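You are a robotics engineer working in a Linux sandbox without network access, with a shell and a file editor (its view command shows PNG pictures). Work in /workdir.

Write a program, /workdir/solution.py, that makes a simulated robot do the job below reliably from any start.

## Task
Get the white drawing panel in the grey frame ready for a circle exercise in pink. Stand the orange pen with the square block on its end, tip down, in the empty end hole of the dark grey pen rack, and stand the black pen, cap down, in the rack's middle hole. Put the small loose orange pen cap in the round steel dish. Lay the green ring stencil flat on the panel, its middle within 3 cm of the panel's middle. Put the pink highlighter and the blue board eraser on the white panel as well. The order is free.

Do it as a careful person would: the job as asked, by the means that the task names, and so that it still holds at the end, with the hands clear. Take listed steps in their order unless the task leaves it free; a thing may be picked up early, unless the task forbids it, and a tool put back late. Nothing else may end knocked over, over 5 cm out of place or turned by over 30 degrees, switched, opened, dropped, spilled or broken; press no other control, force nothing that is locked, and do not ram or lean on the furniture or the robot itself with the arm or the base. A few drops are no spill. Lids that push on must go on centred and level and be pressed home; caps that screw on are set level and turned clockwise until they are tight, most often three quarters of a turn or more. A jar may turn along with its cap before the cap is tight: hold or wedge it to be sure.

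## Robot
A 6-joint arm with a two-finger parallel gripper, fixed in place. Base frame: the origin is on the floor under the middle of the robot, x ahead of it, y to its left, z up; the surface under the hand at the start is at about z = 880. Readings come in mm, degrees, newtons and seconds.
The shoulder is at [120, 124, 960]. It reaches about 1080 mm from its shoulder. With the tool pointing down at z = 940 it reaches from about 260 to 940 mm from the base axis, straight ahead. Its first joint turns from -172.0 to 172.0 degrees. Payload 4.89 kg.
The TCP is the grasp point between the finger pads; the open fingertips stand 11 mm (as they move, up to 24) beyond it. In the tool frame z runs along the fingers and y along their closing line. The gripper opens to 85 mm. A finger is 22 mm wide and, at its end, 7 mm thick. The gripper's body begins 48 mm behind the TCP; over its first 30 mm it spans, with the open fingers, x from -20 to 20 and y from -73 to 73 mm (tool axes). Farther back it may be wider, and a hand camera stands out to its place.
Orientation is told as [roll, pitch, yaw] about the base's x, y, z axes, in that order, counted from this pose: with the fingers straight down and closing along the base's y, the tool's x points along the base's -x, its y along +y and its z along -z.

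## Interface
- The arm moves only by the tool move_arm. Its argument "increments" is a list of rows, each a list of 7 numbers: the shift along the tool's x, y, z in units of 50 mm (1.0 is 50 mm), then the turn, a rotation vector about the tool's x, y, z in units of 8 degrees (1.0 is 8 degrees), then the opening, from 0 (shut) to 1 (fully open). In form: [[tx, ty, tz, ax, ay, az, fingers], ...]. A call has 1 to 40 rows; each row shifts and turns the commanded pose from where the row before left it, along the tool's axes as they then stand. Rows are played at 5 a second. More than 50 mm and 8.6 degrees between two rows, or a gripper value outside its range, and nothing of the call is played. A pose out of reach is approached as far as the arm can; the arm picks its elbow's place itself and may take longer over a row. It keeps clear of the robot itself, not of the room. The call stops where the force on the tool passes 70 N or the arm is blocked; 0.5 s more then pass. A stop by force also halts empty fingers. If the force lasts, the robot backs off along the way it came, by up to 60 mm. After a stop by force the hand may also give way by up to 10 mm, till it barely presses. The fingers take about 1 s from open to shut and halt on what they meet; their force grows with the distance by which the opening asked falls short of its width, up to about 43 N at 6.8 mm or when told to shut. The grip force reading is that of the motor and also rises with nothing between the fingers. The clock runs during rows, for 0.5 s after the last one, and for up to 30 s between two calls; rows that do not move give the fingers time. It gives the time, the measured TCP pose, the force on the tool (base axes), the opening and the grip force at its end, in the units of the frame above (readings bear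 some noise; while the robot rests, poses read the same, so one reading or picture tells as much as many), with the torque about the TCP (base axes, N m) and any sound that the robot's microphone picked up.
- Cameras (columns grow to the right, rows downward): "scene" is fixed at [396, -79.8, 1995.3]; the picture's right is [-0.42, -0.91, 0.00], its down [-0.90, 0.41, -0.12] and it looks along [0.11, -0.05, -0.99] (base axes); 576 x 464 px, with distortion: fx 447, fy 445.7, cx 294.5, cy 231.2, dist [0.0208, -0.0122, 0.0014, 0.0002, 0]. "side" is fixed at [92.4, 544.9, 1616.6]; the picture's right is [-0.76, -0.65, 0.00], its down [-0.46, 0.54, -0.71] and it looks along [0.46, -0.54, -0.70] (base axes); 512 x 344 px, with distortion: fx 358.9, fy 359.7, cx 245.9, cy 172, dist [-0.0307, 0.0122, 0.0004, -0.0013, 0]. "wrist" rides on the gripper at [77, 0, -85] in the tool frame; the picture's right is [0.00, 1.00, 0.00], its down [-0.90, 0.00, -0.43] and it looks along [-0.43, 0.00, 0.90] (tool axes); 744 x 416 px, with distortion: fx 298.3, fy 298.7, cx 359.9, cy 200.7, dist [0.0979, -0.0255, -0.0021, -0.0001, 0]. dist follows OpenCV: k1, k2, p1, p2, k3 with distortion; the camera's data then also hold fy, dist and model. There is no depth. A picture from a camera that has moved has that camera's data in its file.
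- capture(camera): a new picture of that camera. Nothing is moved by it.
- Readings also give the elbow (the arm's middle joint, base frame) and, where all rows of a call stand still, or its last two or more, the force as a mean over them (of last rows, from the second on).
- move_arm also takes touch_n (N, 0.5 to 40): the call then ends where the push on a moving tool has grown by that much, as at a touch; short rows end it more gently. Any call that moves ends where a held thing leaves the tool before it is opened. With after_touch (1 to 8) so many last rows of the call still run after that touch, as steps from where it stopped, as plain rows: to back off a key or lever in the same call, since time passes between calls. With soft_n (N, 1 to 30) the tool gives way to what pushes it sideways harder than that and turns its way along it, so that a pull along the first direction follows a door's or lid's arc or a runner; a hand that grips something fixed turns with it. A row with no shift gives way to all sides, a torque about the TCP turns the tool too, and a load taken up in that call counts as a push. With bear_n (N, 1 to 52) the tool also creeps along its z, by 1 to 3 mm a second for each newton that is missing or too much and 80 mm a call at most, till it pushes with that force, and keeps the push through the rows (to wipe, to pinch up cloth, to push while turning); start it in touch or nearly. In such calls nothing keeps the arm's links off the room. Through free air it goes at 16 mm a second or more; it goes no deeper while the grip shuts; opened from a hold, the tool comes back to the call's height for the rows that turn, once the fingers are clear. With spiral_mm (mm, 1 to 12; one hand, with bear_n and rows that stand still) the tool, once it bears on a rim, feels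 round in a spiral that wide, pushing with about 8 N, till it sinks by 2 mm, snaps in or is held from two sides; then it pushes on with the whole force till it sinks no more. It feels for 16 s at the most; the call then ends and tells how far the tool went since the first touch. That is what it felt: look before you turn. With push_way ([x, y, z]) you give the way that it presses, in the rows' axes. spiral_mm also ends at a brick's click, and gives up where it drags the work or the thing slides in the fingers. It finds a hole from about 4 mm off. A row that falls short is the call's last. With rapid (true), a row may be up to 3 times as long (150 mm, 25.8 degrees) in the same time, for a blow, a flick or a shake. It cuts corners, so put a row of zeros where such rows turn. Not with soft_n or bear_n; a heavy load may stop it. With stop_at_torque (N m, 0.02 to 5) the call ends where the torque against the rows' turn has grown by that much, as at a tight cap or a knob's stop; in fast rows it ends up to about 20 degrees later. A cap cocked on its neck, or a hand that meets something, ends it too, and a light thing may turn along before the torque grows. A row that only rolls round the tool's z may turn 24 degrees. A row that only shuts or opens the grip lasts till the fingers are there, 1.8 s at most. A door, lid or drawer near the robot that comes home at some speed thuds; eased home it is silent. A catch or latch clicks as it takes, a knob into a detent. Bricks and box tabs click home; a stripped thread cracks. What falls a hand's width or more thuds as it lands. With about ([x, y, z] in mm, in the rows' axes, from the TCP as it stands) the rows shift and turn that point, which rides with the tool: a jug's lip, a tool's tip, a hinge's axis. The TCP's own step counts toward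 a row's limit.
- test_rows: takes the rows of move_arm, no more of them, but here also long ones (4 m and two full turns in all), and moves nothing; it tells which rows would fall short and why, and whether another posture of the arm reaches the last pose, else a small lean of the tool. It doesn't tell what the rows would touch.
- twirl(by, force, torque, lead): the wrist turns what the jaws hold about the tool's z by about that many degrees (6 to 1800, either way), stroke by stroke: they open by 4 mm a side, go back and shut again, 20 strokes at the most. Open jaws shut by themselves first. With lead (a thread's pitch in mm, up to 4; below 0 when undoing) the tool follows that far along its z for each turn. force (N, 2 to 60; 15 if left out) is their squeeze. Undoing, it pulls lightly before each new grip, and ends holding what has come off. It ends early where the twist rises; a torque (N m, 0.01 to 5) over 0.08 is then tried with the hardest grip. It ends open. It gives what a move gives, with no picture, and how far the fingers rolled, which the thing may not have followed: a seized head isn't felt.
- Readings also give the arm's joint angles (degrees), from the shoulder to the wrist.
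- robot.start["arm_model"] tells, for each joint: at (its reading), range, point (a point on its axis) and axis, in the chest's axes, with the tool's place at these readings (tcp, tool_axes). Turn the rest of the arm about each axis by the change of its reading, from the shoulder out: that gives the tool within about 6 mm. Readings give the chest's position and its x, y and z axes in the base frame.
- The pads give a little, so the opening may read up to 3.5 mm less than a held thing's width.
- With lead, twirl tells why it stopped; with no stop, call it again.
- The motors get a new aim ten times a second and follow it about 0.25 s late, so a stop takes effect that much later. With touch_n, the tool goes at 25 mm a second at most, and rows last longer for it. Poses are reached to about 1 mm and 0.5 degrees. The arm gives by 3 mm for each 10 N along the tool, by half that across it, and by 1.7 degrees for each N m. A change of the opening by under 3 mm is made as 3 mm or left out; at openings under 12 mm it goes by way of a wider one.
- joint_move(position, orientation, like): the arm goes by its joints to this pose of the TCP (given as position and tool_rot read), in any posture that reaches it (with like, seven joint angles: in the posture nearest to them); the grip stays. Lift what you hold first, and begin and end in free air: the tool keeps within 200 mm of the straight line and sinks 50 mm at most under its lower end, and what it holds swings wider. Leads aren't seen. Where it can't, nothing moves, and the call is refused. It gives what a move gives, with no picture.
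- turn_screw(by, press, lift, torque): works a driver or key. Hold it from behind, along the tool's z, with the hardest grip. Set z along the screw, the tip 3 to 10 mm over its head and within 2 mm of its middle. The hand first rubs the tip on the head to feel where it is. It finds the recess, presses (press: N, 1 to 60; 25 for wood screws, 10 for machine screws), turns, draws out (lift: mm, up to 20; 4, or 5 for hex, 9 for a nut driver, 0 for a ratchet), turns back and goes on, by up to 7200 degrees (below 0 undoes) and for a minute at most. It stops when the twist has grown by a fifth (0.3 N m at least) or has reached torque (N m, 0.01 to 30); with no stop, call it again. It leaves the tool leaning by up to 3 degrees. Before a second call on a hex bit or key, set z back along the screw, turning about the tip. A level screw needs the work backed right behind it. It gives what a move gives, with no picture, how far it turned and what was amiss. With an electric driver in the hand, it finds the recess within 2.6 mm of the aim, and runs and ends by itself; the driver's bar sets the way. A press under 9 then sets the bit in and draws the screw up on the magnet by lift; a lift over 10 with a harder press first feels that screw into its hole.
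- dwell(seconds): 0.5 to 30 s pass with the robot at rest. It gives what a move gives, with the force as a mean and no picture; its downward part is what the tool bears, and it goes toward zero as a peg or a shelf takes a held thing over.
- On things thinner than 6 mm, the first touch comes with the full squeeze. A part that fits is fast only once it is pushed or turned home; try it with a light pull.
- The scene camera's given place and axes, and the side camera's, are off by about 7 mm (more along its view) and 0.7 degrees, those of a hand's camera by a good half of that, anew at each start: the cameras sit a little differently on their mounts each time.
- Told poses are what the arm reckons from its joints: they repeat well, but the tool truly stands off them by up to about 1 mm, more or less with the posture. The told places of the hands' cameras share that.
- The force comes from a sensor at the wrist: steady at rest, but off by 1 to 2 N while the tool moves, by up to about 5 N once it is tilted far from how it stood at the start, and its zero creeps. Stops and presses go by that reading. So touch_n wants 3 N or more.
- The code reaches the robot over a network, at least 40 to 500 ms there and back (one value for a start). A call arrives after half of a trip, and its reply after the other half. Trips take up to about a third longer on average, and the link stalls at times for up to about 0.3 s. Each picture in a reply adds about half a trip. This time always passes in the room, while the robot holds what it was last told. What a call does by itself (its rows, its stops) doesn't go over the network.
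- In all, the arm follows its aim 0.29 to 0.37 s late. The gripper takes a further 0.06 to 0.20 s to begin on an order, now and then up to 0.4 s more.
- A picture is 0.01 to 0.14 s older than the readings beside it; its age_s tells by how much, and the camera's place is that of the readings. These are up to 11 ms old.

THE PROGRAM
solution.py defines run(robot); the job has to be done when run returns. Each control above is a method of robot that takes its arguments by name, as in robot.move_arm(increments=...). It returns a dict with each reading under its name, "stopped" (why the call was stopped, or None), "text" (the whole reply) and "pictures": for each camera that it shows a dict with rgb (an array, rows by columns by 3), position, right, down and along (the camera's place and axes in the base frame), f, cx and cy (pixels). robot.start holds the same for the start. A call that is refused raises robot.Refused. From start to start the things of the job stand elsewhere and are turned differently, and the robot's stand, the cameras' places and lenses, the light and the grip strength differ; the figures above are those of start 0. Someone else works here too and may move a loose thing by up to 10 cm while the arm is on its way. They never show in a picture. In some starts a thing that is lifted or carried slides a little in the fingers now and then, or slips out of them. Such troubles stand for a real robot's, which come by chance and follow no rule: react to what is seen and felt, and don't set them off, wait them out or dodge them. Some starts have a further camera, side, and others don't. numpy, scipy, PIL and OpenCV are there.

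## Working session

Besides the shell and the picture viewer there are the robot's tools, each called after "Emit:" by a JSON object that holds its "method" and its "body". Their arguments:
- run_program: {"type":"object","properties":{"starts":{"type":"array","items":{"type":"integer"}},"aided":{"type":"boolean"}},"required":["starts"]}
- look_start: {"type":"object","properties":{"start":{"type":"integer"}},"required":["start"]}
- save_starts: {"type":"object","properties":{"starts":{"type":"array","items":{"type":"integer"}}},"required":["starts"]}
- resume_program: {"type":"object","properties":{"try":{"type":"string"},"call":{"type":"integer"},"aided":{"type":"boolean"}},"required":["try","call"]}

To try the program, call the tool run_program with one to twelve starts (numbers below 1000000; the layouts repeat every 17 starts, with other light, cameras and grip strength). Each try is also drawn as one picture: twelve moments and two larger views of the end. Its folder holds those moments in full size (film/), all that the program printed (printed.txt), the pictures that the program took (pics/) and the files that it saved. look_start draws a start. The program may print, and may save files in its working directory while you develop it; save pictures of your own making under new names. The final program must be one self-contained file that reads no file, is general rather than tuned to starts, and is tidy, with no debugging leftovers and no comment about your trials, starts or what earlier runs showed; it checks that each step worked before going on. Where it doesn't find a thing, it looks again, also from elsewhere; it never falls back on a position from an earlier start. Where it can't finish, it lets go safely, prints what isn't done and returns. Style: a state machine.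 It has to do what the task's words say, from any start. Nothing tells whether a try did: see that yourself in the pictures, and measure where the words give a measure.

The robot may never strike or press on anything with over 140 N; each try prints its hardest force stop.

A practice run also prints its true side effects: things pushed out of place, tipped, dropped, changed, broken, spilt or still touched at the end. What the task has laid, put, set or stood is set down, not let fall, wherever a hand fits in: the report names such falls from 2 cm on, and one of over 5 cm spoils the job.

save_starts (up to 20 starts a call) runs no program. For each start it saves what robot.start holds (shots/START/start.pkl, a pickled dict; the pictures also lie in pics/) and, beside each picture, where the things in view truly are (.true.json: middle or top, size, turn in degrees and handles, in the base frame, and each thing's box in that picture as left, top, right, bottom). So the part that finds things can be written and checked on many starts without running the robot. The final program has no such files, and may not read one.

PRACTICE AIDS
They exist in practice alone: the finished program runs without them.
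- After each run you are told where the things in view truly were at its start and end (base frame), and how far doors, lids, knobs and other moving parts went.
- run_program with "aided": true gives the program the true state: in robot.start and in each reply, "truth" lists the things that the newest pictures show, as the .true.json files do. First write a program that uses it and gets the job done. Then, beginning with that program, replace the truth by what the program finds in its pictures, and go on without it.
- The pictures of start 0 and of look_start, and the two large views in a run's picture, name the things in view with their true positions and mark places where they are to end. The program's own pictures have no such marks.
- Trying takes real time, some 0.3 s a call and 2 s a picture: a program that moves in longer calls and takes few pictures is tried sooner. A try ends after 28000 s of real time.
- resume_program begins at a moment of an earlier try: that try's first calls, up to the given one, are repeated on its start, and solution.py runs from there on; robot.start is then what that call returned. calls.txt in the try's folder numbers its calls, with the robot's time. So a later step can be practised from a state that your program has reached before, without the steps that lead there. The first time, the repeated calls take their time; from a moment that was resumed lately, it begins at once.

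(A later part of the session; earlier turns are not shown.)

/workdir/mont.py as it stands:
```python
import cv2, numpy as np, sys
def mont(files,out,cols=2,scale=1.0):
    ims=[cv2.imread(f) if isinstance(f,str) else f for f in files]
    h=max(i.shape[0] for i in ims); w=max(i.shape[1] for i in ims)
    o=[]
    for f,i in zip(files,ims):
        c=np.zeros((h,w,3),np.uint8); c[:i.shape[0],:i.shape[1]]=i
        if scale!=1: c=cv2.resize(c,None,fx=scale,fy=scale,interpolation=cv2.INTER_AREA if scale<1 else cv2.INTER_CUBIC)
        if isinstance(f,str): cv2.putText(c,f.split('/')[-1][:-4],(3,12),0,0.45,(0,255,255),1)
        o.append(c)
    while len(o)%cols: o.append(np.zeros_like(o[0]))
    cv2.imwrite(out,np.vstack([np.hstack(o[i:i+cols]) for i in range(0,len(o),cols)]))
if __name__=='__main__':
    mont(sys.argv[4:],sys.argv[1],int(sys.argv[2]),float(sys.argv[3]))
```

View /workdir/runs/008_start0/film.png

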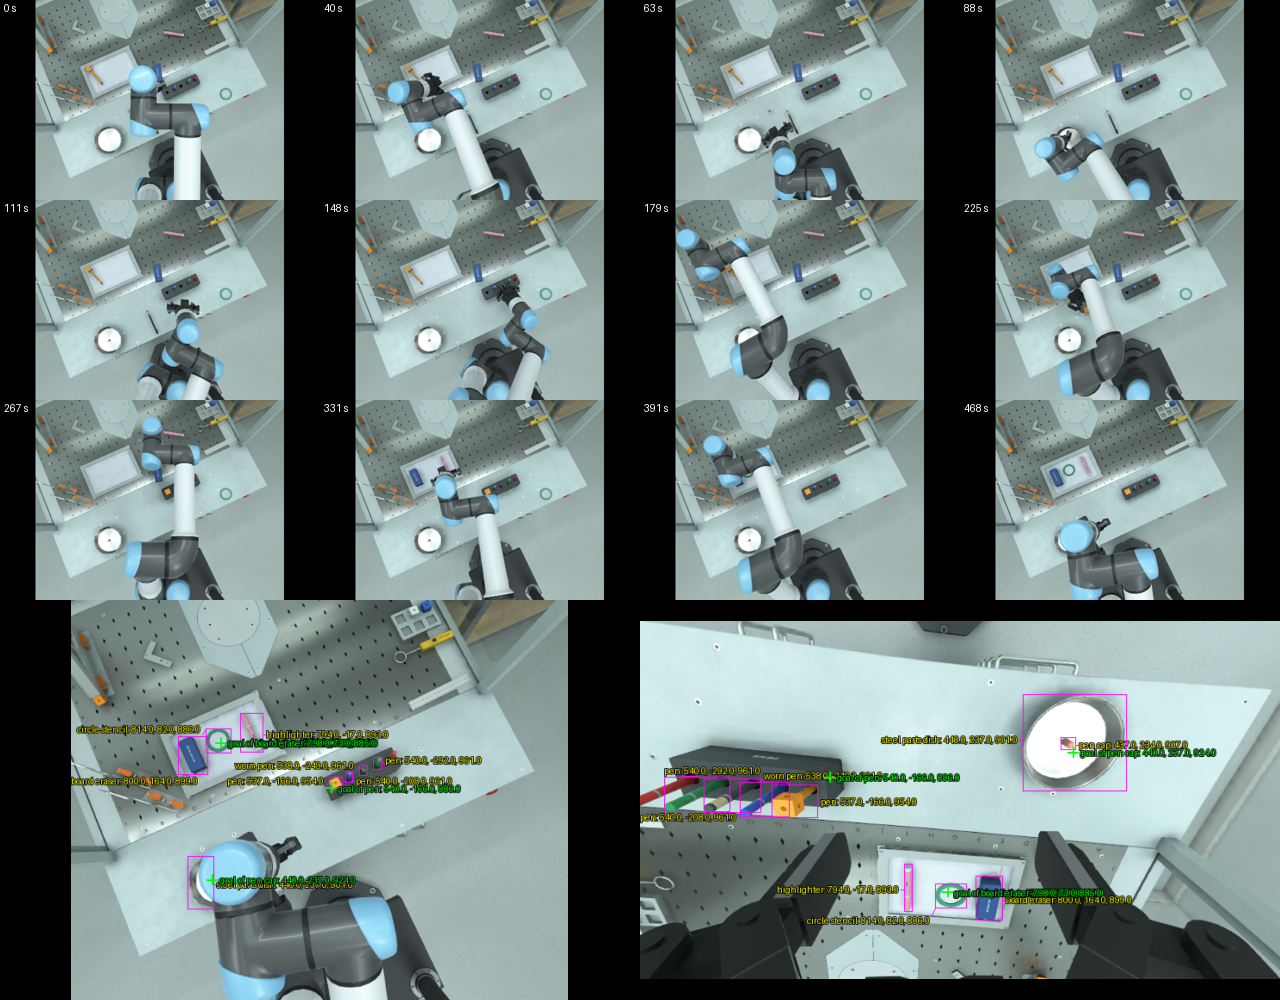

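```bash
cd /workdir; grep -v "  mv" runs/008_start0/log.txt | cut -c1-190 | head -190
```

```text
SURVEY bench
   PIC 1 scene t=7.2
     search panel r=850 0.8s [(0.89, [793.0, 70.0, 880.0], 1), (0.53, [43.0, -127.0, 880.0], 91)] 
     search rack r=850 1.6s [(0.87, [536.0, -254.0, 880.0], 91), (0.87, [536.0, -254.0, 880.0], 91), (0.54, [536.0, -206.0, 880.0], 90)] 
     search dish r=850 0.7s [(0.81, [434.0, 230.0, 880.0], 0), (0.54, [863.0, -629.0, 880.0], 0)] true-est [ 5.7  6.7 21. ]
     search ring r=850 0.4s [(0.92, [395.0, -484.0, 881.0], 0)] true-est [2.  6.4 0. ]
     search eraser r=850 1.6s [(0.9, [671.0, -174.0, 894.0], 165), (0.9, [671.0, -174.0, 894.0], 165), (0.9, [671.0, -174.0, 894.0], 165)] true-est [3.1 3.9 0. ]
     search highlighter r=850 1.9s [(0.68, [857.0, -357.0, 888.0], 56), (0.68, [857.0, -357.0, 888.0], 56), (0.68, [857.0, -357.0, 888.0], 56)] true-est [ 0.1 -0.8 -0.5]
     search cap r=850 1.5s [(0.9, [536.0, 66.0, 894.0], 0)] true-est [ 4.5  3.  -0.5]
     search black pen r=850 6.7s [(0.88, [424.0, -27.0, 886.0], 1), (0.53, [876.0, -695.0, 886.0], -177)] true-est [4.  5.2 0.4]
     search orange pen r=850 3.3s [(0.75, [806.0, 164.0, 894.0], 18)] true-est [ 3.4  3.1 -0.3]
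CALIBRATE bench
   PIC 2 wrist t=30.7
   PIC 3 wrist t=35.3
   PIC 4 wrist t=39.9
   PIC 5 wrist t=46.9
   PIC 6 wrist t=50.7
   calib (array([3. , 3.3, 2.4]), array([-2.4, -1.2,  3.1]), np.float64(879.8788418740654)) 0.7s
   PIC 7 wrist t=54.7
     search panel r=224 0.4s [(1.03, [801.0, 74.0, 880.0], 1), (1.03, [801.0, 74.0, 880.0], 1), (0.56, [851.0, 24.0, 880.0], 90)] true-est [-1.2  0.8  3.1]
   PIC 8 wrist t=59.1
     search rack r=224 0.7s [(0.74, [541.0, -250.0, 880.0], 91)] true-est [-0.5 -0.4 34.1]
     search ring r=130 0.1s [(0.97, [399.0, -478.0, 881.0], 0)] true-est [-1.8 -0.4  0.1]
CHOOSE bench
FIND cap
   PIC 9 wrist t=63.2
     search cap r=224 0.4s [(0.95, [541.0, 69.0, 893.0], 0), (0.95, [541.0, 69.0, 893.0], 0), (0.9, [549.0, 70.0, 885.0], 8)] true-est [-0.6 -0.2 -0.4]
     search eraser r=130 0.4s [(0.95, [675.0, -169.0, 894.0], 164), (0.95, [675.0, -169.0, 894.0], 164), (0.95, [675.0, -169.0, 894.0], 164)] true-est [-0.8 -0.8  0.1]
APPROACH cap
   PIC 10 wrist t=66.9
     search dish r=224 0.4s [(0.75, [438.0, 235.0, 880.0], 0)] true-est [ 2.   1.8 21.1]
   plan 0.2s (array([540.6,  69.2, 905.8]), array([   0.,    0., -100.]), 1.5, 'goal', array([438. , 235.2, 893.4]), 14)
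   PIC 11 wrist t=71.1
     search cap r=130 0.3s [(0.97, [541.0, 69.0, 893.0], 0), (0.51, [550.0, 70.0, 885.0], 8)] true-est [-0.7 -0.2 -0.4]
   plan 0.2s (array([540.7,  69.2, 905.8]), array([   0.,    0., -100.]), 1.5, 'goal', array([438. , 235.2, 893.4]), 14)
GRASP cap
CARRY cap
   PIC 12 wrist t=88.3
     search dish r=130 0.6s [(0.7, [440.0, 238.0, 880.0], 0)] true-est [ 0.4 -0.8 21.1]
SET_DOWN cap
RELEASE cap
FIND cap
   PIC 13 wrist t=101.8
     search cap r=224 0.4s [(0.91, [450.0, 241.0, 893.0], 0), (0.91, [450.0, 241.0, 893.0], 0), (0.81, [458.0, 246.0, 885.0], 32)] true-est [-13.3  -7.4  13.6]
CHOOSE cap
FIND black pen
   PIC 14 wrist t=105.5
     search black pen r=224 1.8s [(0.8, [429.0, -22.0, 885.0], 1), (0.62, [398.0, -22.0, 885.0], -179)] true-est [-1.  -0.   0.5]
     search cap r=130 0.4s [(0.85, [451.0, 249.0, 893.0], 0), (0.85, [451.0, 249.0, 893.0], 0), (0.6, [455.0, 253.0, 885.0], 42)] true-est [-13.8 -15.3  13.6]
APPROACH black pen
   PIC 15 wrist t=110.8
     search rack r=224 0.6s [(0.68, [540.0, -249.0, 880.0], 91)] true-est [-0.2 -0.7 34.1]
   plan 0.4s (array([465.4, -21.6, 904.9]), array([-70.7,  -0.7, -70.7]), 0.0, 'goal', array([ 540.2, -249.3,  958.4]), 28)
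   PIC 16 wrist t=116.7
     search black pen r=130 1.2s [(0.86, [427.0, -23.0, 885.0], 0), (0.72, [401.0, -23.0, 885.0], -180)] true-est [1.2 0.8 0.5]
   plan 0.4s (array([463.3, -22.6, 904.9]), array([-70.7,  -0.3, -70.7]), 0.0, 'goal', array([ 540.2, -249.3,  958.4]), 28)
GRASP black pen
CARRY black pen
INSERT black pen
   PIC 17 wrist t=137.2
      fit 0.73
   held: tip moved (world) [ 1.3 -0.5  0.5] turn [ 0.  -0.8 -0. ] fit [50.9 52.8] true-est [-0.5  0.4 -0.4] 0.4s
   PIC 18 wrist t=139.8
   hole [ 540.7 -250.3  947.9] (array([ 0.5, -1. ,  0. ]), np.float64(1.24))
RELEASE black pen
FIND black pen
   PIC 19 wrist t=157.2
      fit 0.88
   standing [ -1.5   0.9 100. ]
CHOOSE black pen
FIND orange pen
   PIC 20 wrist t=164.6
     search orange pen r=224 0.9s [(0.74, [810.0, 167.0, 894.0], 17)] true-est [-1.2  0.4 -0.2]
APPROACH orange pen
   PIC 21 wrist t=169.5
     search rack r=224 0.5s [(0.77, [541.0, -250.0, 880.0], 91)] true-est [-1.  -0.5 34.1]
   plan 0.1s (array([863.5, 183.1, 916.4]), array([   0.,    0., -100.]), 7.5, 'goal', array([501.3,  71. , 889.2]), 12)
   PIC 22 wrist t=174.9
     search orange pen r=130 1.3s [(0.9, [811.0, 166.0, 894.0], 17), (0.52, [779.0, 157.0, 894.0], 17)] true-est [-1.6  0.6 -0.2]
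   plan 0.2s (array([863.9, 183.1, 916.4]), array([   0.,    0., -100.]), 7.5, 'goal', array([501.3,  71. , 889.2]), 12)
GRASP orange pen
CARRY orange pen
SET_DOWN orange pen
RELEASE orange pen
FIND orange pen
   PIC 23 wrist t=202.7
     search orange pen r=224 1.6s [(0.77, [499.0, 71.0, 889.0], 9), (0.77, [499.0, 71.0, 889.0], 9)] true-est [-0.2  0.3 -0.2]
APPROACH orange pen
   PIC 24 wrist t=207.8
     search rack r=224 0.7s [(0.81, [541.0, -250.0, 880.0], 91)] true-est [-1.1 -0.3 34.1]
   plan 0.2s (array([567.5,  81.9, 906.7]), array([-69.8, -11.4, -70.7]), 2.0, 'goal', array([ 539.5, -165.8,  954.4]), 28)
   PIC 25 wrist t=214.0
     search orange pen r=130 0.9s [(0.86, [499.0, 70.0, 889.0], 9)] true-est [-0.3  0.7 -0.2]
   plan 0.1s (array([567.7,  81.4, 906.7]), array([-69.8, -11.3, -70.7]), 2.0, 'goal', array([ 539.5, -165.8,  954.4]), 28)
GRASP orange pen
CARRY orange pen
INSERT orange pen
   PIC 26 wrist t=235.8
      fit 0.89
   held: tip moved (world) [ 1.8 -0.6 -0.3] turn [-0.   0.3  0. ] fit [66.7 75.1] true-est [-2.8  0.4  0.1] 0.6s
   PIC 27 wrist t=238.5
   hole [ 540.6 -166.3  947.9] (array([ 1.1, -0.5,  0. ]), np.float64(1.24))
RELEASE orange pen
FIND orange pen
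   PIC 28 wrist t=255.6
      fit 0.89
   standing [-5.1  1.8 99.9]
CHOOSE orange pen
FIND eraser
   PIC 29 wrist t=260.1
     search eraser r=224 0.7s [(0.94, [674.0, -170.0, 894.0], 165), (0.94, [674.0, -170.0, 894.0], 165)] true-est [-0.1  0.2  0.1]
APPROACH eraser
   plan 0.1s (array([ 677.1, -171. ,  908.7]), array([-20. ,   5.5, -97.8]), 5.0, 'goal', array([800.3, 164.2, 898.9]), 14)
   PIC 30 wrist t=264.1
     search eraser r=130 0.4s [(0.97, [674.0, -171.0, 894.0], 165), (0.97, [674.0, -171.0, 894.0], 165), (0.97, [674.0, -171.0, 894.0], 165)] true-est [-0.2  0.6  0.1]
   plan 0.1s (array([ 677.2, -171.4,  908.7]), array([-20.1,   5.5, -97.8]), 5.0, 'goal', array([800.3, 164.2, 898.9]), 14)
GRASP eraser
CARRY eraser
SET_DOWN eraser
RELEASE eraser
FIND eraser
   PIC 31 wrist t=292.1
     search eraser r=224 0.5s [(0.98, [800.0, 164.0, 899.0], 1), (0.98, [800.0, 164.0, 899.0], 1), (0.98, [800.0, 164.0, 899.0], 1)] true-est [-0.3  0.6  0.1]
CHOOSE eraser
FIND highlighter
   PIC 32 wrist t=296.9
     search highlighter r=224 0.5s [(0.73, [859.0, -355.0, 888.0], 56), (0.73, [859.0, -355.0, 888.0], 56)] true-est [-1.8 -3.4 -0.4]
APPROACH highlighter
   plan 0.1s (array([ 856.6, -357.9,  907.5]), array([ 11.6,  17.3, -97.8]), 1.5, 'goal', array([802.2, -15.8, 893.4]), 14)
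   PIC 33 wrist t=302.3
     search highlighter r=130 0.5s [(0.93, [862.0, -352.0, 888.0], 57), (0.93, [862.0, -352.0, 888.0], 57), (0.93, [862.0, -352.0, 888.0], 57)] true-est [-5.1 -6.3 -0.4]
   plan 0.1s (array([ 859.9, -355.1,  907.5]), array([ 11.5,  17.4, -97.8]), 1.5, 'goal', array([802.2, -15.8, 893.4]), 14)
GRASP highlighter
CARRY highlighter
SET_DOWN highlighter
RELEASE highlighter
FIND highlighter
   PIC 34 wrist t=330.8
     search highlighter r=224 0.9s [(0.85, [808.0, -16.0, 893.0], 2), (0.85, [808.0, -16.0, 893.0], 2), (0.85, [808.0, -16.0, 893.0], 1)] true-est [-13.7  -0.8  -0.4]
CHOOSE highlighter
FIND ring
   PIC 35 wrist t=336.2
     search ring r=224 0.2s [(0.99, [397.0, -478.0, 881.0], 0)] true-est [-0.4 -0.   0.1]
APPROACH ring
   plan 0.4s (array([ 422.3, -460.4,  904.3]), array([   0.,    0., -100.]), 0.0, 'goal', array([801.2,  74.2, 885.9]), 27)
   PIC 36 wrist t=339.7
     search ring r=130 0.2s [(1.0, [397.0, -478.0, 881.0], 0)] true-est [-0.2  0.3  0.1]
   plan 0.4s (array([ 422.2, -460.7,  904.3]), array([   0.,    0., -100.]), 0.0, 'goal', array([801.2,  74.2, 885.9]), 27)
GRASP ring
CARRY ring
PRINT ring, carry: stopped in row 4: the held thing left the tool; the commanded pose is now the measured one
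RECOVER ring
FIND ring
   PIC 37 wrist t=362.4
     search ring r=224 0.3s [(0.98, [406.0, -483.0, 881.0], 0)] true-est [-0.3  0.4  0.1]
APPROACH ring
   plan 0.5s (array([ 431.1, -465.7,  904.3]), array([   0.,    0., -100.]), 0.0, 'goal', array([801.2,  74.2, 885.9]), 27)
   PIC 38 wrist t=366.0
     search ring r=130 0.2s [(1.0, [406.0, -483.0, 881.0], 0)] true-est [-0.5  0.3  0.1]
   plan 0.4s (array([ 431.3, -465.5,  904.3]), array([   0.,    0., -100.]), 0.0, 'goal', array([801.2,  74.2, 885.9]), 27)
GRASP ring
CARRY ring
PRINT ring, carry: stopped in row 28: the held thing left the tool; the commanded pose is now the measured one
RECOVER ring
FIND ring
   PIC 39 wrist t=393.6
     search ring r=224 0.2s [(1.0, [809.0, 94.0, 886.0], 0)] true-est [-0.9  0.3  0.1]
APPROACH ring
   plan 0.1s (array([812.7,  63.5, 909.3]), array([   0.,    0., -100.]), 0.0, 'goal', array([801.2,  74.2, 885.9]), 6)
   PIC 40 wrist t=396.8
     search ring r=130 0.2s [(1.01, [809.0, 93.0, 886.0], 0)] true-est [-0.9  0.7  0.1]
   plan 0.1s (array([812.6,  63.1, 909.3]), array([   0.,    0., -100.]), 0.0, 'goal', array([801.2,  74.2, 885.9]), 6)
GRASP ring
PRINT ring, grasp: stopped in row 2: the held thing left the tool; the commanded pose is now the measured one
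RECOVER ring
FIND ring
   PIC 41 wrist t=416.0
     search ring r=224 0.2s [(1.0, [811.0, 91.0, 886.0], 0)] true-est [-0.8 -0.   0.1]
APPROACH ring
   plan 0.1s (array([814.5,  60.8, 909.3]), array([   0.,    0., -100.]), 0.0, 'goal', array([801.2,  74.2, 885.9]), 6)
   PIC 42 wrist t=419.2
     search ring r=130 0.2s [(1.01, [811.0, 91.0, 886.0], 0)] true-est [-0.8  0.3  0.1]
   plan 0.1s (array([814.5,  60.4, 909.3]), array([   0.,    0., -100.]), 0.0, 'goal', array([801.2,  74.2, 885.9]), 6)
GRASP ring
PRINT ring, grasp: stopped in row 1: the held thing left the tool; the commanded pose is now the measured one
RECOVER ring
FIND ring
   PIC 43 wrist t=438.9
     search ring r=224 0.2s [(1.0, [815.0, 82.0, 886.0], 0)] true-est [-0.9  0.3  0.1]
CHOOSE ring
```

```bash
cd /workdir; L=runs/008_start0/log.txt; sed -n '/^GRASP cap/,/^FIND cap/p' $L | cut -c1-170; sed -n '/^GRASP black/,/^FIND black/p' $L | grep -E "mv|^[A-Z]"| cut -c1-170; sed -n '/^GRASP ring/,$p' $L | grep -E "mv|^[GRC]" | cut -c1-170 | head -60; ls runs/008_start0/pics | grep png | tr '\n' ' '
```

```text
GRASP cap
    mv t=74.3 n=3 [541.3, 70.2, 1011.3] [0.1, -0.4, 8.5] F[-0.2, 0.5, 0.6] o=36.8/36 g=0.1  
    mv t=76.2 n=5 [540.5, 69.6, 942.1] [0.0, 0.3, 8.0] F[0.0, -0.3, 1.1] o=36.8/36 g=0.0  
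    mv t=80.0 n=17 touch [540.8, 68.8, 903.0] [0.0, 0.3, 8.0] F[0.4, 0.0, 0.8] o=36.8/36 g=0.0 stopped in row 15: the force on the tool changed by as much as was asked; t
    mv t=81.7 n=4 [540.8, 69.9, 905.9] [0.1, -0.4, 8.5] F[0.3, -0.4, 0.6] o=36.8/36 g=0.1  
    mv t=84.4 n=3 [540.8, 69.9, 905.9] [0.1, -0.4, 8.5] F[0.3, -0.5, 0.4] o=13.3/7 g=25.6  
CARRY cap
    mv t=88.3 n=15 [438.4, 235.3, 957.3] [0.2, 0.2, 30.4] F[0.3, 0.0, -0.1] o=13.3/7 g=25.1  
   PIC 12 wrist t=88.3
     search dish r=130 0.6s [(0.7, [440.0, 238.0, 880.0], 0)] true-est [ 0.4 -0.8 21.1]
SET_DOWN cap
    mv t=93.2 n=21 touch [438.4, 235.4, 919.9] [0.2, 0.2, 30.4] F[0.4, -0.3, 0.9] o=13.3/7 g=25.8 stopped in row 14: the force on the tool changed by as much as was asked
RELEASE cap
    mv t=95.0 n=3 [438.4, 235.4, 919.9] [0.2, 0.2, 30.4] F[0.4, -0.3, 0.7] o=24.9/25 g=0.0  
    mv t=97.2 n=6 [438.2, 235.2, 1014.9] [0.2, 0.2, 30.4] F[0.2, -0.1, 0.3] o=24.9/25 g=0.2  
    mv t=99.5 n=3 [438.3, 235.2, 1014.9] [0.2, 0.2, 30.4] F[-0.1, 0.1, 0.5] o=85.3/85 g=0.0  
FIND cap
GRASP black pen
    mv t=121.0 n=3 [539.3, -21.8, 979.5] [-0.1, 44.9, 0.3] F[-0.2, -1.3, -0.6] o=30.4/30 g=0.1  
    mv t=123.1 n=6 [462.8, -22.6, 940.8] [-0.1, 44.9, 0.3] F[0.2, -1.0, -0.6] o=30.4/30 g=0.0  
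    mv t=126.7 n=16 touch [463.2, -22.6, 904.5] [-0.1, 44.9, 0.3] F[-0.3, -1.1, 0.5] o=30.4/30 g=0.0 stopped in row 14: the force on the tool changed by as much as was as
    mv t=128.8 n=3 [463.2, -22.5, 905.1] [-0.1, 44.9, 0.3] F[-0.3, -0.9, 1.6] o=10.7/0 g=42.8  
CARRY black pen
    mv t=135.5 n=29 [520.6, -250.4, 1097.4] [0.4, -44.9, 0.8] F[-0.1, 0.3, 1.1] o=10.7/0 g=42.6  
INSERT black pen
    mv t=137.2 n=4 [520.9, -249.4, 1098.4] [0.4, -44.9, 0.8] F[-0.2, 0.3, 1.1] o=10.7/0 g=42.9  
    mv t=139.8 n=4 [521.2, -248.9, 1071.9] [-0.8, -44.4, 1.6] F[0.2, 0.2, 1.4] o=10.7/0 g=43.2  
    mv t=142.1 n=4 [520.6, -250.1, 1069.7] [0.3, -44.1, 0.9] F[0.0, -0.2, 0.8] o=10.7/0 g=42.7  
    mv t=147.9 n=28 touch [520.5, -249.8, 993.8] [0.1, -44.2, 1.0] F[0.6, -0.5, 3.1] o=10.7/0 g=43.0 stopped in row 25: the force on the tool changed by as much as was as
RELEASE black pen
    mv t=149.6 n=3 [520.4, -249.8, 993.8] [0.1, -44.2, 1.0] F[0.3, 0.1, 1.8] o=23.5/24 g=0.1  
    mv t=151.7 n=6 [453.9, -251.6, 1061.7] [0.1, -44.2, 1.0] F[0.4, 0.1, 1.4] o=23.5/24 g=0.0  
    mv t=154.0 n=3 [453.9, -251.7, 1061.7] [0.1, -44.2, 1.0] F[0.2, 0.1, 1.4] o=85.3/85 g=0.0  
FIND black pen
GRASP ring
    mv t=343.2 n=3 [422.8, -460.8, 1009.0] [-0.1, 0.0, -54.8] F[0.2, -0.3, 1.1] o=24.1/24 g=0.1  
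    mv t=345.1 n=5 [422.1, -460.2, 940.7] [-0.1, 0.0, -54.8] F[-0.3, -0.4, 0.5] o=24.1/24 g=0.0  
    mv t=348.8 n=16 touch [422.0, -460.3, 904.3] [-0.1, 0.0, -54.8] F[0.1, -0.1, 1.3] o=24.1/24 g=0.0 stopped in row 14: the force on the tool changed by as much as was a
    mv t=350.9 n=3 [422.1, -460.2, 904.7] [-0.1, 0.1, -54.8] F[-0.2, 0.0, 2.0] o=12.8/0 g=43.2  
CARRY ring
    mv t=352.4 n=28 [416.6, -432.3, 920.8] [0.0, -0.1, -53.2] F[-0.2, -0.1, 0.5] o=0.0/0 g=32.8 stopped in row 4: the held thing left the tool; the commanded pose is now 
RECOVER ring
    mv t=353.7 n=2 [416.5, -432.5, 920.7] [0.0, 0.0, -53.2] F[0.1, -0.1, 0.8] o=0.0/0 g=32.9  
    mv t=355.6 n=3 [416.5, -432.5, 920.8] [0.0, 0.0, -53.2] F[0.3, -0.1, 0.6] o=24.1/24 g=0.0  
    mv t=357.7 n=6 [416.3, -431.9, 1015.3] [0.0, 0.0, -53.2] F[-0.1, 0.0, 0.2] o=24.1/24 g=0.1  
    mv t=360.0 n=3 [416.3, -431.9, 1015.2] [0.0, 0.0, -53.2] F[-0.2, 0.2, 0.3] o=85.3/85 g=0.1  
    mv t=362.4 n=7 [325.4, -358.8, 1074.3] [-0.2, -25.6, -53.5] F[1.1, -0.5, 1.0] o=85.3/85 g=0.1  
    mv t=366.0 n=7 [431.6, -466.0, 1010.0] [0.2, -0.1, -54.3] F[-0.2, 0.1, 0.6] o=85.3/85 g=0.0  
GRASP ring
    mv t=369.3 n=3 [431.6, -466.0, 1010.1] [0.2, -0.1, -54.3] F[-0.1, 0.0, 0.5] o=24.1/24 g=0.1  
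    mv t=371.2 n=5 [431.0, -465.9, 940.5] [0.2, -0.1, -54.3] F[-0.2, -0.4, 1.2] o=24.1/24 g=0.2  
    mv t=374.8 n=16 touch [430.6, -465.3, 904.3] [0.1, -0.1, -54.3] F[0.3, -0.6, 1.4] o=24.1/24 g=0.0 stopped in row 14: the force on the tool changed by as much as was a
    mv t=376.9 n=3 [430.6, -465.3, 904.8] [0.1, -0.1, -54.3] F[0.2, -0.8, 2.3] o=13.3/0 g=42.5  
CARRY ring
    mv t=383.2 n=28 [802.3, 103.9, 919.8] [-0.1, 0.3, 0.4] F[-0.3, -0.8, 0.7] o=0.0/0 g=34.1 stopped in row 28: the held thing left the tool; the commanded pose is now th
RECOVER ring
    mv t=384.5 n=2 [802.2, 103.7, 919.8] [-0.1, 0.3, 0.4] F[-0.6, -0.9, 0.5] o=0.0/0 g=34.2  
    mv t=386.6 n=3 [802.2, 103.7, 919.8] [-0.1, 0.3, 0.4] F[-0.5, -1.0, 0.5] o=24.1/24 g=0.0  
    mv t=388.7 n=6 [803.1, 103.3, 1014.4] [-0.1, 0.3, 0.4] F[0.3, -0.3, 0.3] o=24.1/24 g=0.0  
    mv t=391.0 n=3 [803.1, 103.3, 1014.3] [-0.1, 0.3, 0.4] F[0.0, -0.3, 0.2] o=84.7/85 g=0.1  
    mv t=393.6 n=8 [689.5, 63.0, 1075.1] [0.0, -25.6, 5.8] F[0.0, -0.1, 1.3] o=84.7/85 g=0.0  
    mv t=396.8 n=7 [812.2, 62.8, 1014.4] [0.0, 0.0, 7.1] F[-0.5, -0.5, 0.9] o=84.7/85 g=0.1  
GRASP ring
    mv t=399.9 n=3 [812.2, 62.9, 1014.5] [0.0, -0.1, 7.1] F[-0.5, -0.1, 0.7] o=24.1/24 g=0.1  
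    mv t=401.8 n=5 [813.0, 62.9, 945.2] [0.1, 0.1, 7.1] F[-0.4, -0.2, 0.9] o=24.1/24 g=0.1  
    mv t=405.4 n=16 touch [812.8, 62.6, 909.1] [0.1, 0.1, 7.1] F[0.3, -0.4, 1.3] o=24.1/24 g=0.1 stopped in row 14: the force on the tool changed by as much as was asked;
    mv t=407.4 n=3 [813.0, 62.6, 911.6] [0.1, 0.1, 7.1] F[0.0, -0.5, 1.8] o=0.0/0 g=33.0 stopped in row 2: the held thing left the tool; the commanded pose is now the mea
RECOVER ring
    mv t=409.3 n=3 [813.0, 62.6, 911.6] [0.0, 0.1, 7.1] F[-0.1, -0.3, 0.5] o=24.1/24 g=0.1  
    mv t=411.4 n=6 [813.0, 63.0, 1006.4] [0.1, 0.1, 7.1] F[-0.1, -0.1, 0.2] o=24.1/24 g=0.0  
    mv t=413.7 n=3 [813.1, 63.0, 1006.4] [0.0, 0.1, 7.1] F[-0.4, 0.0, 0.1] o=85.3/85 g=0.1  
    mv t=416.0 n=7 [696.0, 79.2, 1074.8] [0.1, -25.5, 7.1] F[-0.4, -0.2, 1.2] o=85.3/85 g=0.1  
    mv t=419.2 n=7 [814.3, 60.5, 1014.4] [0.1, -0.2, 7.0] F[-0.8, -0.4, 0.5] o=85.3/85 g=0.1  
GRASP ring
    mv t=422.5 n=3 [814.3, 60.5, 1014.5] [0.1, -0.3, 7.0] F[-0.9, -0.4, 0.6] o=24.4/24 g=0.1  
    mv t=424.4 n=5 [815.0, 60.1, 945.0] [-0.2, 0.3, 6.6] F[-0.1, 0.0, 0.9] o=24.4/24 g=0.2  
    mv t=427.9 n=16 touch [815.4, 60.1, 909.1] [-0.1, 0.2, 6.6] F[0.1, -0.1, 1.0] o=24.4/24 g=1.0 stopped in row 14: the force on the tool changed by as much as was asked
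    mv t=429.9 n=3 [814.7, 60.6, 911.6] [-0.2, 0.2, 6.6] F[-0.2, -0.3, 1.7] o=0.0/0 g=32.7 stopped in row 1: the held thing left the tool; the commanded pose is now the m
RECOVER ring
    mv t=431.9 n=3 [814.7, 60.6, 911.6] [-0.2, 0.2, 6.6] F[-0.2, 0.0, 1.1] o=24.1/24 g=0.1  
    mv t=434.0 n=6 [814.8, 61.6, 1006.6] [-0.2, 0.2, 6.6] F[-0.4, 0.0, 0.1] o=24.1/24 g=0.1  
    mv t=436.5 n=3 [814.8, 61.5, 1006.6] [-0.2, 0.3, 6.6] F[-0.4, -0.2, 0.4] o=85.3/85 g=0.0  
    mv t=438.9 n=7 [698.2, 76.2, 1074.4] [0.2, -25.6, 6.9] F[-0.3, -0.1, 1.0] o=85.3/85 g=0.0  
CHOOSE ring
    mv t=442.9 n=12 [355.5, 189.1, 1074.5] [-0.2, -25.4, 32.4] F[-0.6, -0.6, 1.1] o=85.3/85 g=0.1  
CHOOSE cap
    mv t=448.9 n=15 [402.3, -307.4, 1018.2] [0.1, -75.8, 22.7] F[-1.6, -0.1, 2.2] o=85.3/85 g=0.1  
CHOOSE black pen
    mv t=452.6 n=7 [389.0, -181.3, 1019.3] [-0.7, -75.4, 6.6] F[-0.7, -0.4, 1.8] o=85.3/85 g=0.0  
CHOOSE orange pen
    mv t=457.2 n=14 [690.3, 139.8, 1076.7] [0.2, -25.6, 12.4] F[-0.6, -0.2, 1.6] o=85.3/85 g=0.0  
CHOOSE eraser
    mv t=461.1 n=7 [692.6, -13.2, 1074.3] [0.2, -25.5, -1.1] F[0.1, 0.0, 1.6] o=85.3/85 g=0.0  
CHOOSE highlighter
000_scene.png 000_side.png 000_wrist.png 005_scene.png 008_wrist.png 010_wrist.png 013_wrist.png 016_wrist.png 018_wrist.png 021_wrist.png 023_wrist.png 026_wrist.png 028_wrist.png 031_wrist.png 041_wrist.png 049_wrist.png 051_wrist.png 054_wrist.png 057_wrist.png 066_wrist.png 068_wrist.png 077_wrist.png 079_wrist.png 082_wrist.png 084_wrist.png 098_wrist.png 100_wrist.png 103_wrist.png 112_wrist.png 115_wrist.png 123_wrist.png 125_wrist.png 127_wrist.png 140_wrist.png 143_wrist.png 145_wrist.png 159_wrist.png 161_wrist.png 163_wrist.png 175_wrist.png 177_wrist.png 190_wrist.png 192_wrist.png 202_wrist.png 204_wrist.png 214_wrist.png 216_wrist.png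 218_wrist.png 220_wrist.png 222_wrist.png 225_wrist.png 227_wrist.png 
```

```bash
cd /workdir; for r in 003 004 005; do echo "== $r"; sed -n '/^def run/,$p' runs/${r}_start0/solution.py | cut -c1-150 | head -42; done; grep -v "^   T" runs/005_start0/log.txt | cut -c1-150 | head -70
```

```text
== 003
def run(robot):
    a=A(robot)
    a.go([450,-20,1100],[0,0,0]); a.go([450,130,1100],[0,20,30]); a.go([450,-20,1100],[0,0,0]);a.go([450,130,1100],[0,20,30],still=0); a.go([450,-20,1
    a.go([450,70,1100],[0,0,0]); a.go([450,70,930],[0,0,0])
    for g in (85,72,60,44,30,20,10,0):
        a.grip(g); a.go([450,70,912]); a.go([450,70,880],still=0,step=3,touch_n=4)
        a.last=robot.dwell(seconds=0.6); a.show('dwell')
        a.go([450,70,915]); 
    a.go([450,70,1100],g=26); a.go([397,-478+30.5,1100]); a.go([397,-478+30.5,915]); a.cap()
    a.go([397,-478+30.5,880],still=0,step=2,touch_n=4)
    a.last=robot.dwell(seconds=0.6); a.show('dwell'); a.sync()
    a.go(a.p+[0,0,1.5]); a.grip(0); a.cap(names=['circle stencil']); a.go(a.p+[0,0,30],step=10); a.cap(names=['circle stencil'])
    a.go([397,-478,1100]); a.go([798,44,1100]); a.go([798,104,930]); a.cap(names=['circle stencil'])
    a.go([798,104,890],still=0,step=2,touch_n=4); a.grip(26); a.go(a.p+[0,0,60]); a.cap(names=['circle stencil'])
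== 004
def run(robot):
    a=A(robot)
    N=['circle stencil']
    a.go([397,-478+30.5,1100],[0,0,0],g=24); a.go([397,-478+30.5,912],[0,0,0])
    a.go([397,-478+30.5,880],still=0,step=2,touch_n=4)
    a.grip(0); a.cap(names=N); a.go(a.p+[0,0,30],step=10); a.cap(names=N)
    a.go([397,-478,1100]); a.go([798,44,1100]); a.go([798,104,925]); a.cap(names=N)
    a.go([798,104,890],still=0,step=2,touch_n=4); a.grip(24); a.go(a.p+[0,0,60]); a.cap(names=N)
    N=['worn pen','pen cap']
    a.go([798,104,1100]); a.go([480,-22,1100],[0,45,0],g=30)
    # contact corner at x=455
    R=rot([0,45,0]); corner=R@np.array([-11,0,24.])
    a.go(np.array([455,-22,920])-corner,[0,45,0]); a.cap(names=N)
    a.go(np.array([455,-22,888])-corner,[0,45,0]); a.go(np.array([455,-22,870])-corner,still=0,step=2,touch_n=4)
    a.grip(0); a.cap(names=N); p0=a.last['position']
    tip=R.T@(np.array([355.5,-22.5,886])-p0); print('tip',tip)
    a.go(a.p+[0,0,30],step=10); a.cap(names=N)
    a.go([480,-22,1120]); R=rot([0,-45,0]); a.go([440,-22,1180],[0,-45,0]); a.cap(names=N)
    a.go(np.array([540,-250,1060])-R@tip,[0,-45,0]); a.cap(names=N)
    a.go(np.array([540,-250,958])-R@tip,[0,-45,0]); a.cap(names=N)
    a.go(np.array([540,-250,875])-R@tip,[0,-45,0],still=0,step=4,touch_n=4); a.cap(names=N)
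    a.grip(24); a.cap(names=N); a.go(a.p-R[:,2]*70); a.cap(names=N); a.cap('side')
== 005
def run(robot):
    a=A(robot)
    N=['circle stencil']
    a.go([397,-478+30.5,1100],[0,0,0],g=24)
    for off,go,gc in ((30.5,24,0),(30.5,24,11),(0,80,0),(0,80,69)):
        print('=== ',off,go,gc)
        c=np.array(a.where('circle stencil')['centre'])
        z=912 if off else 900
        a.go([c[0],c[1]+off,z],[0,0,0],g=go)
        a.go([c[0],c[1]+off,880],still=0,step=2,touch_n=4)
        a.grip(gc); a.go(a.p+[0,0,15],step=10); a.cap(names=N)
        for i in range(6):
            a.go(a.p+[0,(-90 if i%2==0 else 90),0],still=8)
            if a.last['stopped']: break
        a.cap(names=N)
        a.go(a.p+[0,0,-25],still=0,step=2,touch_n=4); a.grip(go); a.go(a.p+[0,0,60])
    N=['worn pen','pen cap']
    a.go([397,-478,1100]); a.go([480,-22,1100],[0,45,0],g=30)
    R=rot([0,45,0]); corner=R@np.array([-11,0,24.])
    a.go(np.array([455,-22,920])-corner,[0,45,0]); a.cap(names=N)
    a.go(np.array([455,-22,888])-corner,[0,45,0]); a.go(np.array([455,-22,870])-corner,still=0,step=2,touch_n=4)
    a.grip(0); a.cap(names=N); p0=a.last['position']
    tip=R.T@(np.array([355.5,-22.5,886])-p0); print('tip',tip)
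    a.go(a.p+[0,0,30],step=10); a.cap(names=N)
    a.go([480,-22,1000]); R=rot([0,-45,0]); a.go([440,-22,1080],[0,-45,0]); a.cap(names=N)
    a.go(np.array([440,-250,958])-R@tip,[0,-45,0]); a.cap(names=N)
    a.go(np.array([540,-250,958])-R@tip,[0,-45,0]); a.cap(names=N)
    a.go(np.array([540,-250,875])-R@tip,[0,-45,0],still=0,step=4,touch_n=4); a.cap(names=N)
    a.grip(24); a.go(a.p-R[:,2]*70); a.cap(names=N); a.cap('side')
go [ 397.  -447.5 1100. ] [0, 0, 0] | 3.4 [397.4, -447.6, 1099.8] [0.0, 0.0, 0.0] F [0.0, 0.0, 0.6] M [0.0, 0.0, -0.01] o 24.4 0.0 
===  30.5 24 0
go [ 397.  -447.5  912. ] [0, 0, 0] | 6.1 [397.0, -448.0, 912.1] [0.0, 0.0, 0.0] F [-0.1, 0.2, 0.6] M [-0.04, -0.01, 0.01] o 24.4 0.1 
go [ 397.  -447.5  880. ] None | 8.3 [396.9, -447.9, 904.2] [0.0, 0.0, 0.0] F [-0.2, 0.2, 1.1] M [-0.02, 0.01, 0.01] o 24.4 0.1 stopped in row 7: the 
grip 0 | 10.2 [397.0, -447.9, 904.7] [0.0, 0.0, 0.0] F [-0.1, 0.3, 2.5] M [-0.02, -0.02, 0.01] o 13.3 42.3 
go [ 396.9 -447.9  919.2] None | 12.0 [397.0, -447.9, 918.7] [0.0, 0.0, 0.0] F [0.2, 0.2, 0.3] M [-0.03, 0.02, -0.04] o 13.3 42.8 
go [ 396.9 -537.9  919.2] None | 15.5 [396.9, -537.8, 918.7] [0.0, 0.0, 0.0] F [0.1, 0.2, 0.5] M [-0.02, 0.02, -0.01] o 13.3 42.6 
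go [ 396.9 -447.9  919.2] None | 18.4 [396.5, -448.1, 919.4] [0.0, 0.0, 0.0] F [0.0, 0.1, 0.3] M [-0.03, 0.0, -0.02] o 13.3 43.3 
go [ 396.9 -537.9  919.2] None | 21.3 [397.1, -537.5, 918.7] [0.0, 0.0, 0.0] F [-0.1, 0.1, 0.6] M [-0.02, 0.02, -0.01] o 13.3 42.6 
go [ 396.9 -447.9  919.2] None | 24.2 [396.8, -448.2, 919.5] [0.0, 0.0, 0.0] F [-0.3, -0.2, 0.4] M [0.03, -0.03, -0.01] o 13.3 43.3 
go [ 396.9 -537.9  919.2] None | 27.1 [396.9, -537.9, 919.8] [0.0, 0.0, 0.0] F [0.2, -0.1, 0.1] M [0.0, 0.04, -0.01] o 13.3 42.9 
go [ 396.9 -447.9  919.2] None | 30.2 [396.8, -447.7, 919.0] [0.0, 0.0, 0.0] F [-0.1, 0.1, 0.1] M [-0.02, -0.01, -0.01] o 13.3 42.1 
go [ 396.9 -447.9  894.2] None | 33.5 [396.5, -447.6, 906.5] [-0.1, 0.0, 0.0] F [-0.6, 0.7, 6.1] M [-0.06, 0.02, -0.02] o 0.0 32.8 stopped in row 10: 
grip 24 | 35.8 [396.5, -447.6, 906.5] [0.0, 0.0, 0.0] F [0.3, 0.5, 0.2] M [-0.08, 0.06, 0.01] o 24.1 0.0 
go [ 396.5 -447.6  966.5] None | 37.5 [397.1, -447.8, 964.7] [0.0, 0.0, 0.0] F [0.1, 0.1, 0.1] M [-0.03, 0.01, -0.03] o 24.1 0.1 
===  30.5 24 11
go [ 395.  -449.5  912. ] [0, 0, 0] | 39.7 [394.6, -449.3, 912.3] [0.0, 0.0, 0.0] F [-0.2, 0.7, 0.3] M [-0.11, -0.03, 0.01] o 24.1 0.0 
go [ 395.  -449.5  880. ] None | 41.8 [394.5, -449.4, 904.2] [0.0, 0.0, 0.0] F [0.5, 0.3, 0.9] M [-0.02, 0.06, 0.03] o 24.1 0.1 stopped in row 7: the 
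grip 11 | 43.9 [394.5, -449.3, 904.6] [0.0, -0.1, 0.0] F [0.4, -0.2, 1.5] M [0.02, 0.06, 0.0] o 13.3 13.9 
go [ 394.5 -449.4  919.2] None | 45.6 [394.7, -449.3, 919.1] [0.0, -0.1, 0.0] F [0.2, 0.1, 0.2] M [-0.04, 0.04, -0.02] o 13.3 13.8 
go [ 394.5 -539.4  919.2] None | 48.0 [394.8, -540.0, 918.8] [0.1, 0.0, 0.1] F [0.4, -0.3, 0.3] M [0.04, 0.07, 0.0] o 10.7 0.5 stopped in row 7: the h
go [ 394.8 -540.   893.8] None | 50.9 [394.8, -539.7, 906.8] [0.1, 0.0, 0.1] F [0.4, 0.0, 1.2] M [0.01, 0.05, -0.02] o 10.4 0.1 stopped in row 8: the 
grip 24 | 52.8 [394.8, -539.7, 906.8] [0.1, 0.0, 0.1] F [0.1, 0.0, 0.4] M [0.0, 0.02, -0.01] o 23.5 0.0 
go [ 394.8 -539.7  966.8] None | 54.5 [394.9, -539.5, 966.8] [0.1, 0.0, 0.1] F [0.0, -0.1, 0.0] M [-0.01, 0.01, -0.01] o 23.5 0.0 
===  0 80 0
go [ 393. -561.  900.] [0, 0, 0] | 56.6 [392.7, -561.3, 900.2] [-0.2, -0.1, 0.0] F [0.5, 0.1, 0.6] M [0.0, 0.06, -0.01] o 80.3 0.1 
go [ 393. -561.  880.] None | 58.9 [392.8, -561.4, 893.2] [-0.1, -0.1, 0.1] F [0.0, -0.6, 1.8] M [0.04, -0.02, 0.01] o 80.3 0.2 stopped in row 7: the 
grip 0 | 60.8 [392.8, -561.4, 896.6] [-0.1, -0.1, 0.0] F [-0.2, 1.1, 7.0] M [-0.09, 0.03, -0.03] o 71.9 40.2 
go [ 392.8 -561.4  908.2] None | 62.5 [392.8, -561.3, 904.4] [0.0, -0.1, 0.0] F [-0.2, -0.1, 0.3] M [0.0, -0.02, -0.02] o 71.9 40.5 
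go [ 392.8 -651.4  908.2] None | 66.0 [392.7, -651.1, 908.5] [0.0, -0.1, 0.0] F [0.0, 0.1, 0.3] M [-0.02, 0.02, -0.02] o 71.9 40.4 
go [ 392.8 -561.4  908.2] None | 68.9 [392.8, -561.3, 907.8] [0.0, -0.1, 0.0] F [0.1, -0.6, 0.3] M [0.07, 0.03, -0.01] o 71.9 40.1 
go [ 392.8 -651.4  908.2] None | 72.0 [392.8, -651.0, 907.9] [0.0, -0.1, 0.0] F [-0.1, 0.6, 0.4] M [-0.07, 0.0, 0.0] o 71.9 40.1 
go [ 392.8 -561.4  908.2] None | 74.9 [392.9, -561.6, 908.2] [0.0, -0.1, 0.0] F [0.1, -0.2, 0.6] M [0.02, 0.0, -0.01] o 71.9 40.5 
go [ 392.8 -651.4  908.2] None | 76.5 [393.1, -651.5, 908.9] [-0.1, -0.1, 0.0] F [0.2, -0.4, 1.0] M [0.06, 0.05, 0.0] o 58.3 1.6 stopped in row 6: the
go [ 393.1 -651.5  883.9] None | 78.8 [392.8, -651.8, 904.2] [0.0, -0.1, 0.0] F [0.3, -0.3, 1.3] M [0.02, 0.05, 0.01] o 0.0 31.2 stopped in row 5: the
grip 80 | 81.3 [392.9, -651.6, 904.4] [-0.2, -0.1, 0.1] F [0.2, 0.3, 0.3] M [-0.06, 0.03, -0.01] o 80.3 0.0 
go [ 392.8 -651.8  964.2] None | 83.0 [393.0, -651.2, 963.9] [-0.2, -0.1, 0.1] F [0.1, 0.0, 0.4] M [0.0, 0.0, -0.01] o 80.3 0.2 
===  0 80 69
go [ 393. -652.  900.] [0, 0, 0] | 85.1 [392.7, -652.7, 900.0] [0.0, 0.0, 0.1] F [0.2, 0.1, 0.9] M [-0.02, 0.03, -0.01] o 80.3 0.0 
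go [ 393. -652.  880.] None | 87.2 [393.2, -652.2, 893.1] [0.0, 0.0, 0.1] F [0.3, -0.5, 1.1] M [0.01, 0.04, 0.0] o 80.3 0.3 stopped in row 7: the forc
grip 69 | 90.0 [393.1, -651.9, 896.2] [0.0, 0.0, 0.1] F [0.2, 0.7, 6.8] M [0.04, 0.08, -0.02] o 71.9 20.7 
go [ 393.2 -652.2  908.1] None | 91.7 [392.8, -652.8, 904.1] [0.0, 0.0, 0.1] F [0.4, 0.3, 0.5] M [-0.04, 0.07, -0.01] o 71.9 20.1 
go [ 393.2 -742.2  908.1] None | 95.0 [393.4, -741.4, 908.7] [0.0, 0.0, 0.1] F [0.0, -0.2, 0.0] M [0.02, 0.0, 0.0] o 71.9 20.8 
go [ 393.2 -652.2  908.1] None | 97.9 [393.1, -652.5, 907.9] [0.0, 0.0, 0.1] F [0.2, -0.2, 0.7] M [0.02, 0.04, -0.01] o 71.9 20.3 
go [ 393.2 -742.2  908.1] None | 100.8 [392.9, -742.5, 908.1] [0.0, 0.0, 0.1] F [0.4, 0.1, 0.4] M [-0.03, 0.08, -0.01] o 71.9 20.2 
go [ 393.2 -652.2  908.1] None | 103.9 [393.7, -652.2, 908.0] [0.0, 0.0, 0.1] F [0.0, -0.1, 0.2] M [0.01, -0.01, -0.01] o 71.9 20.5 
go [ 393.2 -742.2  908.1] None | 107.0 [392.8, -741.7, 908.1] [0.0, 0.0, 0.1] F [0.3, 0.3, 0.5] M [-0.04, 0.06, -0.01] o 71.9 20.4 
go [ 393.2 -652.2  908.1] None | 108.4 [394.0, -652.3, 908.7] [-0.1, 0.1, 0.1] F [0.2, -0.5, 1.0] M [0.04, 0.03, -0.01] o 66.7 0.0 stopped in row 5: t
go [ 394.  -652.3  883.7] None | 111.2 [394.1, -652.5, 899.0] [0.2, 0.1, 0.0] F [-0.1, -0.5, 1.5] M [0.06, -0.01, 0.0] o 69.3 0.3 stopped in row 8: th
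grip 80 | 113.0 [394.1, -652.4, 899.1] [0.2, 0.1, 0.0] F [-0.2, -0.1, 0.4] M [0.01, -0.02, 0.0] o 80.0 0.1 
go [ 394.1 -652.5  959. ] None | 114.7 [394.0, -652.6, 958.5] [0.0, 0.1, 0.0] F [-0.2, 0.2, 0.3] M [-0.04, -0.01, 0.0] o 80.0 0.1 
go [ 397. -478. 1100.] None | 117.0 [397.0, -477.4, 1099.5] [0.0, 0.1, 0.0] F [0.2, -0.4, 0.7] M [0.06, 0.03, -0.02] o 80.0 0.0 
go [ 480.  -22. 1100.] [0, 45, 0] | 120.5 [479.3, -22.2, 1100.4] [-0.1, 44.8, -0.2] F [-0.2, -0.8, -0.6] M [0.1, 0.1, -0.06] o 30.4 0.1 
go [464.2 -22.  944.7] [0, 45, 0] | 122.6 [464.0, -22.0, 945.0] [0.0, 45.0, 0.3] F [-0.1, -0.8, -0.6] M [0.1, 0.1, -0.05] o 30.4 0.0 
go [464.2 -22.  912.7] [0, 45, 0] | 124.5 [463.8, -21.9, 912.8] [0.0, 45.0, -0.2] F [-0.4, -0.8, -0.6] M [0.1, 0.04, -0.06] o 30.4 0.0 
go [464.2 -22.  894.7] None | 126.7 [464.4, -21.9, 904.7] [0.0, 45.0, -0.2] F [-0.5, -1.2, 0.6] M [0.12, -0.04, -0.08] o 30.4 0.1 stopped in row 7: th
grip 0 | 128.8 [464.5, -22.1, 905.0] [0.0, 45.0, -0.2] F [-0.5, -0.8, 2.0] M [0.1, 0.04, -0.07] o 11.3 42.4 
tip [63.63961031 -0.4        90.50966799]
go [464.4 -21.9 934.7] None | 131.1 [464.1, -22.0, 934.4] [0.2, 45.3, 0.0] F [-0.4, -1.3, -1.1] M [0.14, 0.12, -0.12] o 11.3 42.9 
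go [ 480.  -22. 1000.] None | 133.4 [479.6, -21.2, 1000.1] [0.2, 45.3, 0.0] F [-0.6, -1.4, -1.3] M [0.15, 0.11, -0.14] o 11.3 42.0 
go [ 440.  -22. 1080.] [0, -45, 0] | 137.3 [440.7, -22.3, 1079.6] [-0.1, -45.0, 0.3] F [0.6, 0.4, 1.0] M [-0.08, 0.14, -0.07] o 11.3 43.2 
go [ 421.  -249.6 1067. ] [0, -45, 0] | 140.3 [419.4, -250.0, 1066.9] [-0.2, -45.0, -0.1] F [0.4, 0.4, 1.8] M [-0.08, 0.22, -0.05] o 11.3 43.0 
go [ 521.  -249.6 1067. ] [0, -45, 0] | 142.6 [521.5, -249.4, 1067.2] [0.4, -45.2, -0.4] F [0.3, 0.3, 1.6] M [-0.08, 0.17, -0.05] o 11.3 43.0 
go [ 521.  -249.6  984. ] [0, -45, 0] | 148.0 [521.9, -249.6, 994.7] [-0.3, -45.0, 0.1] F [0.1, -0.1, 2.9] M [-0.06, 0.16, -0.02] o 11.3 43.0 stopped 
grip 24 | 150.3 [521.9, -249.5, 994.7] [-0.2, -45.0, 0.1] F [0.2, -0.1, 1.8] M [-0.03, 0.17, -0.01] o 23.5 0.1 
go [ 472.4 -249.6 1044.2] None | 152.0 [472.2, -249.4, 1043.4] [-0.2, -45.0, 0.1] F [0.7, 0.3, 1.6] M [-0.05, 0.2, -0.05] o 23.5 0.1 
```

```bash
cd /workdir; python3 mont.py v/b.png 2 1.0 runs/008_start0/pics/{041,049,127,140,204,057}_wrist.png
```

```text
(no output)
```

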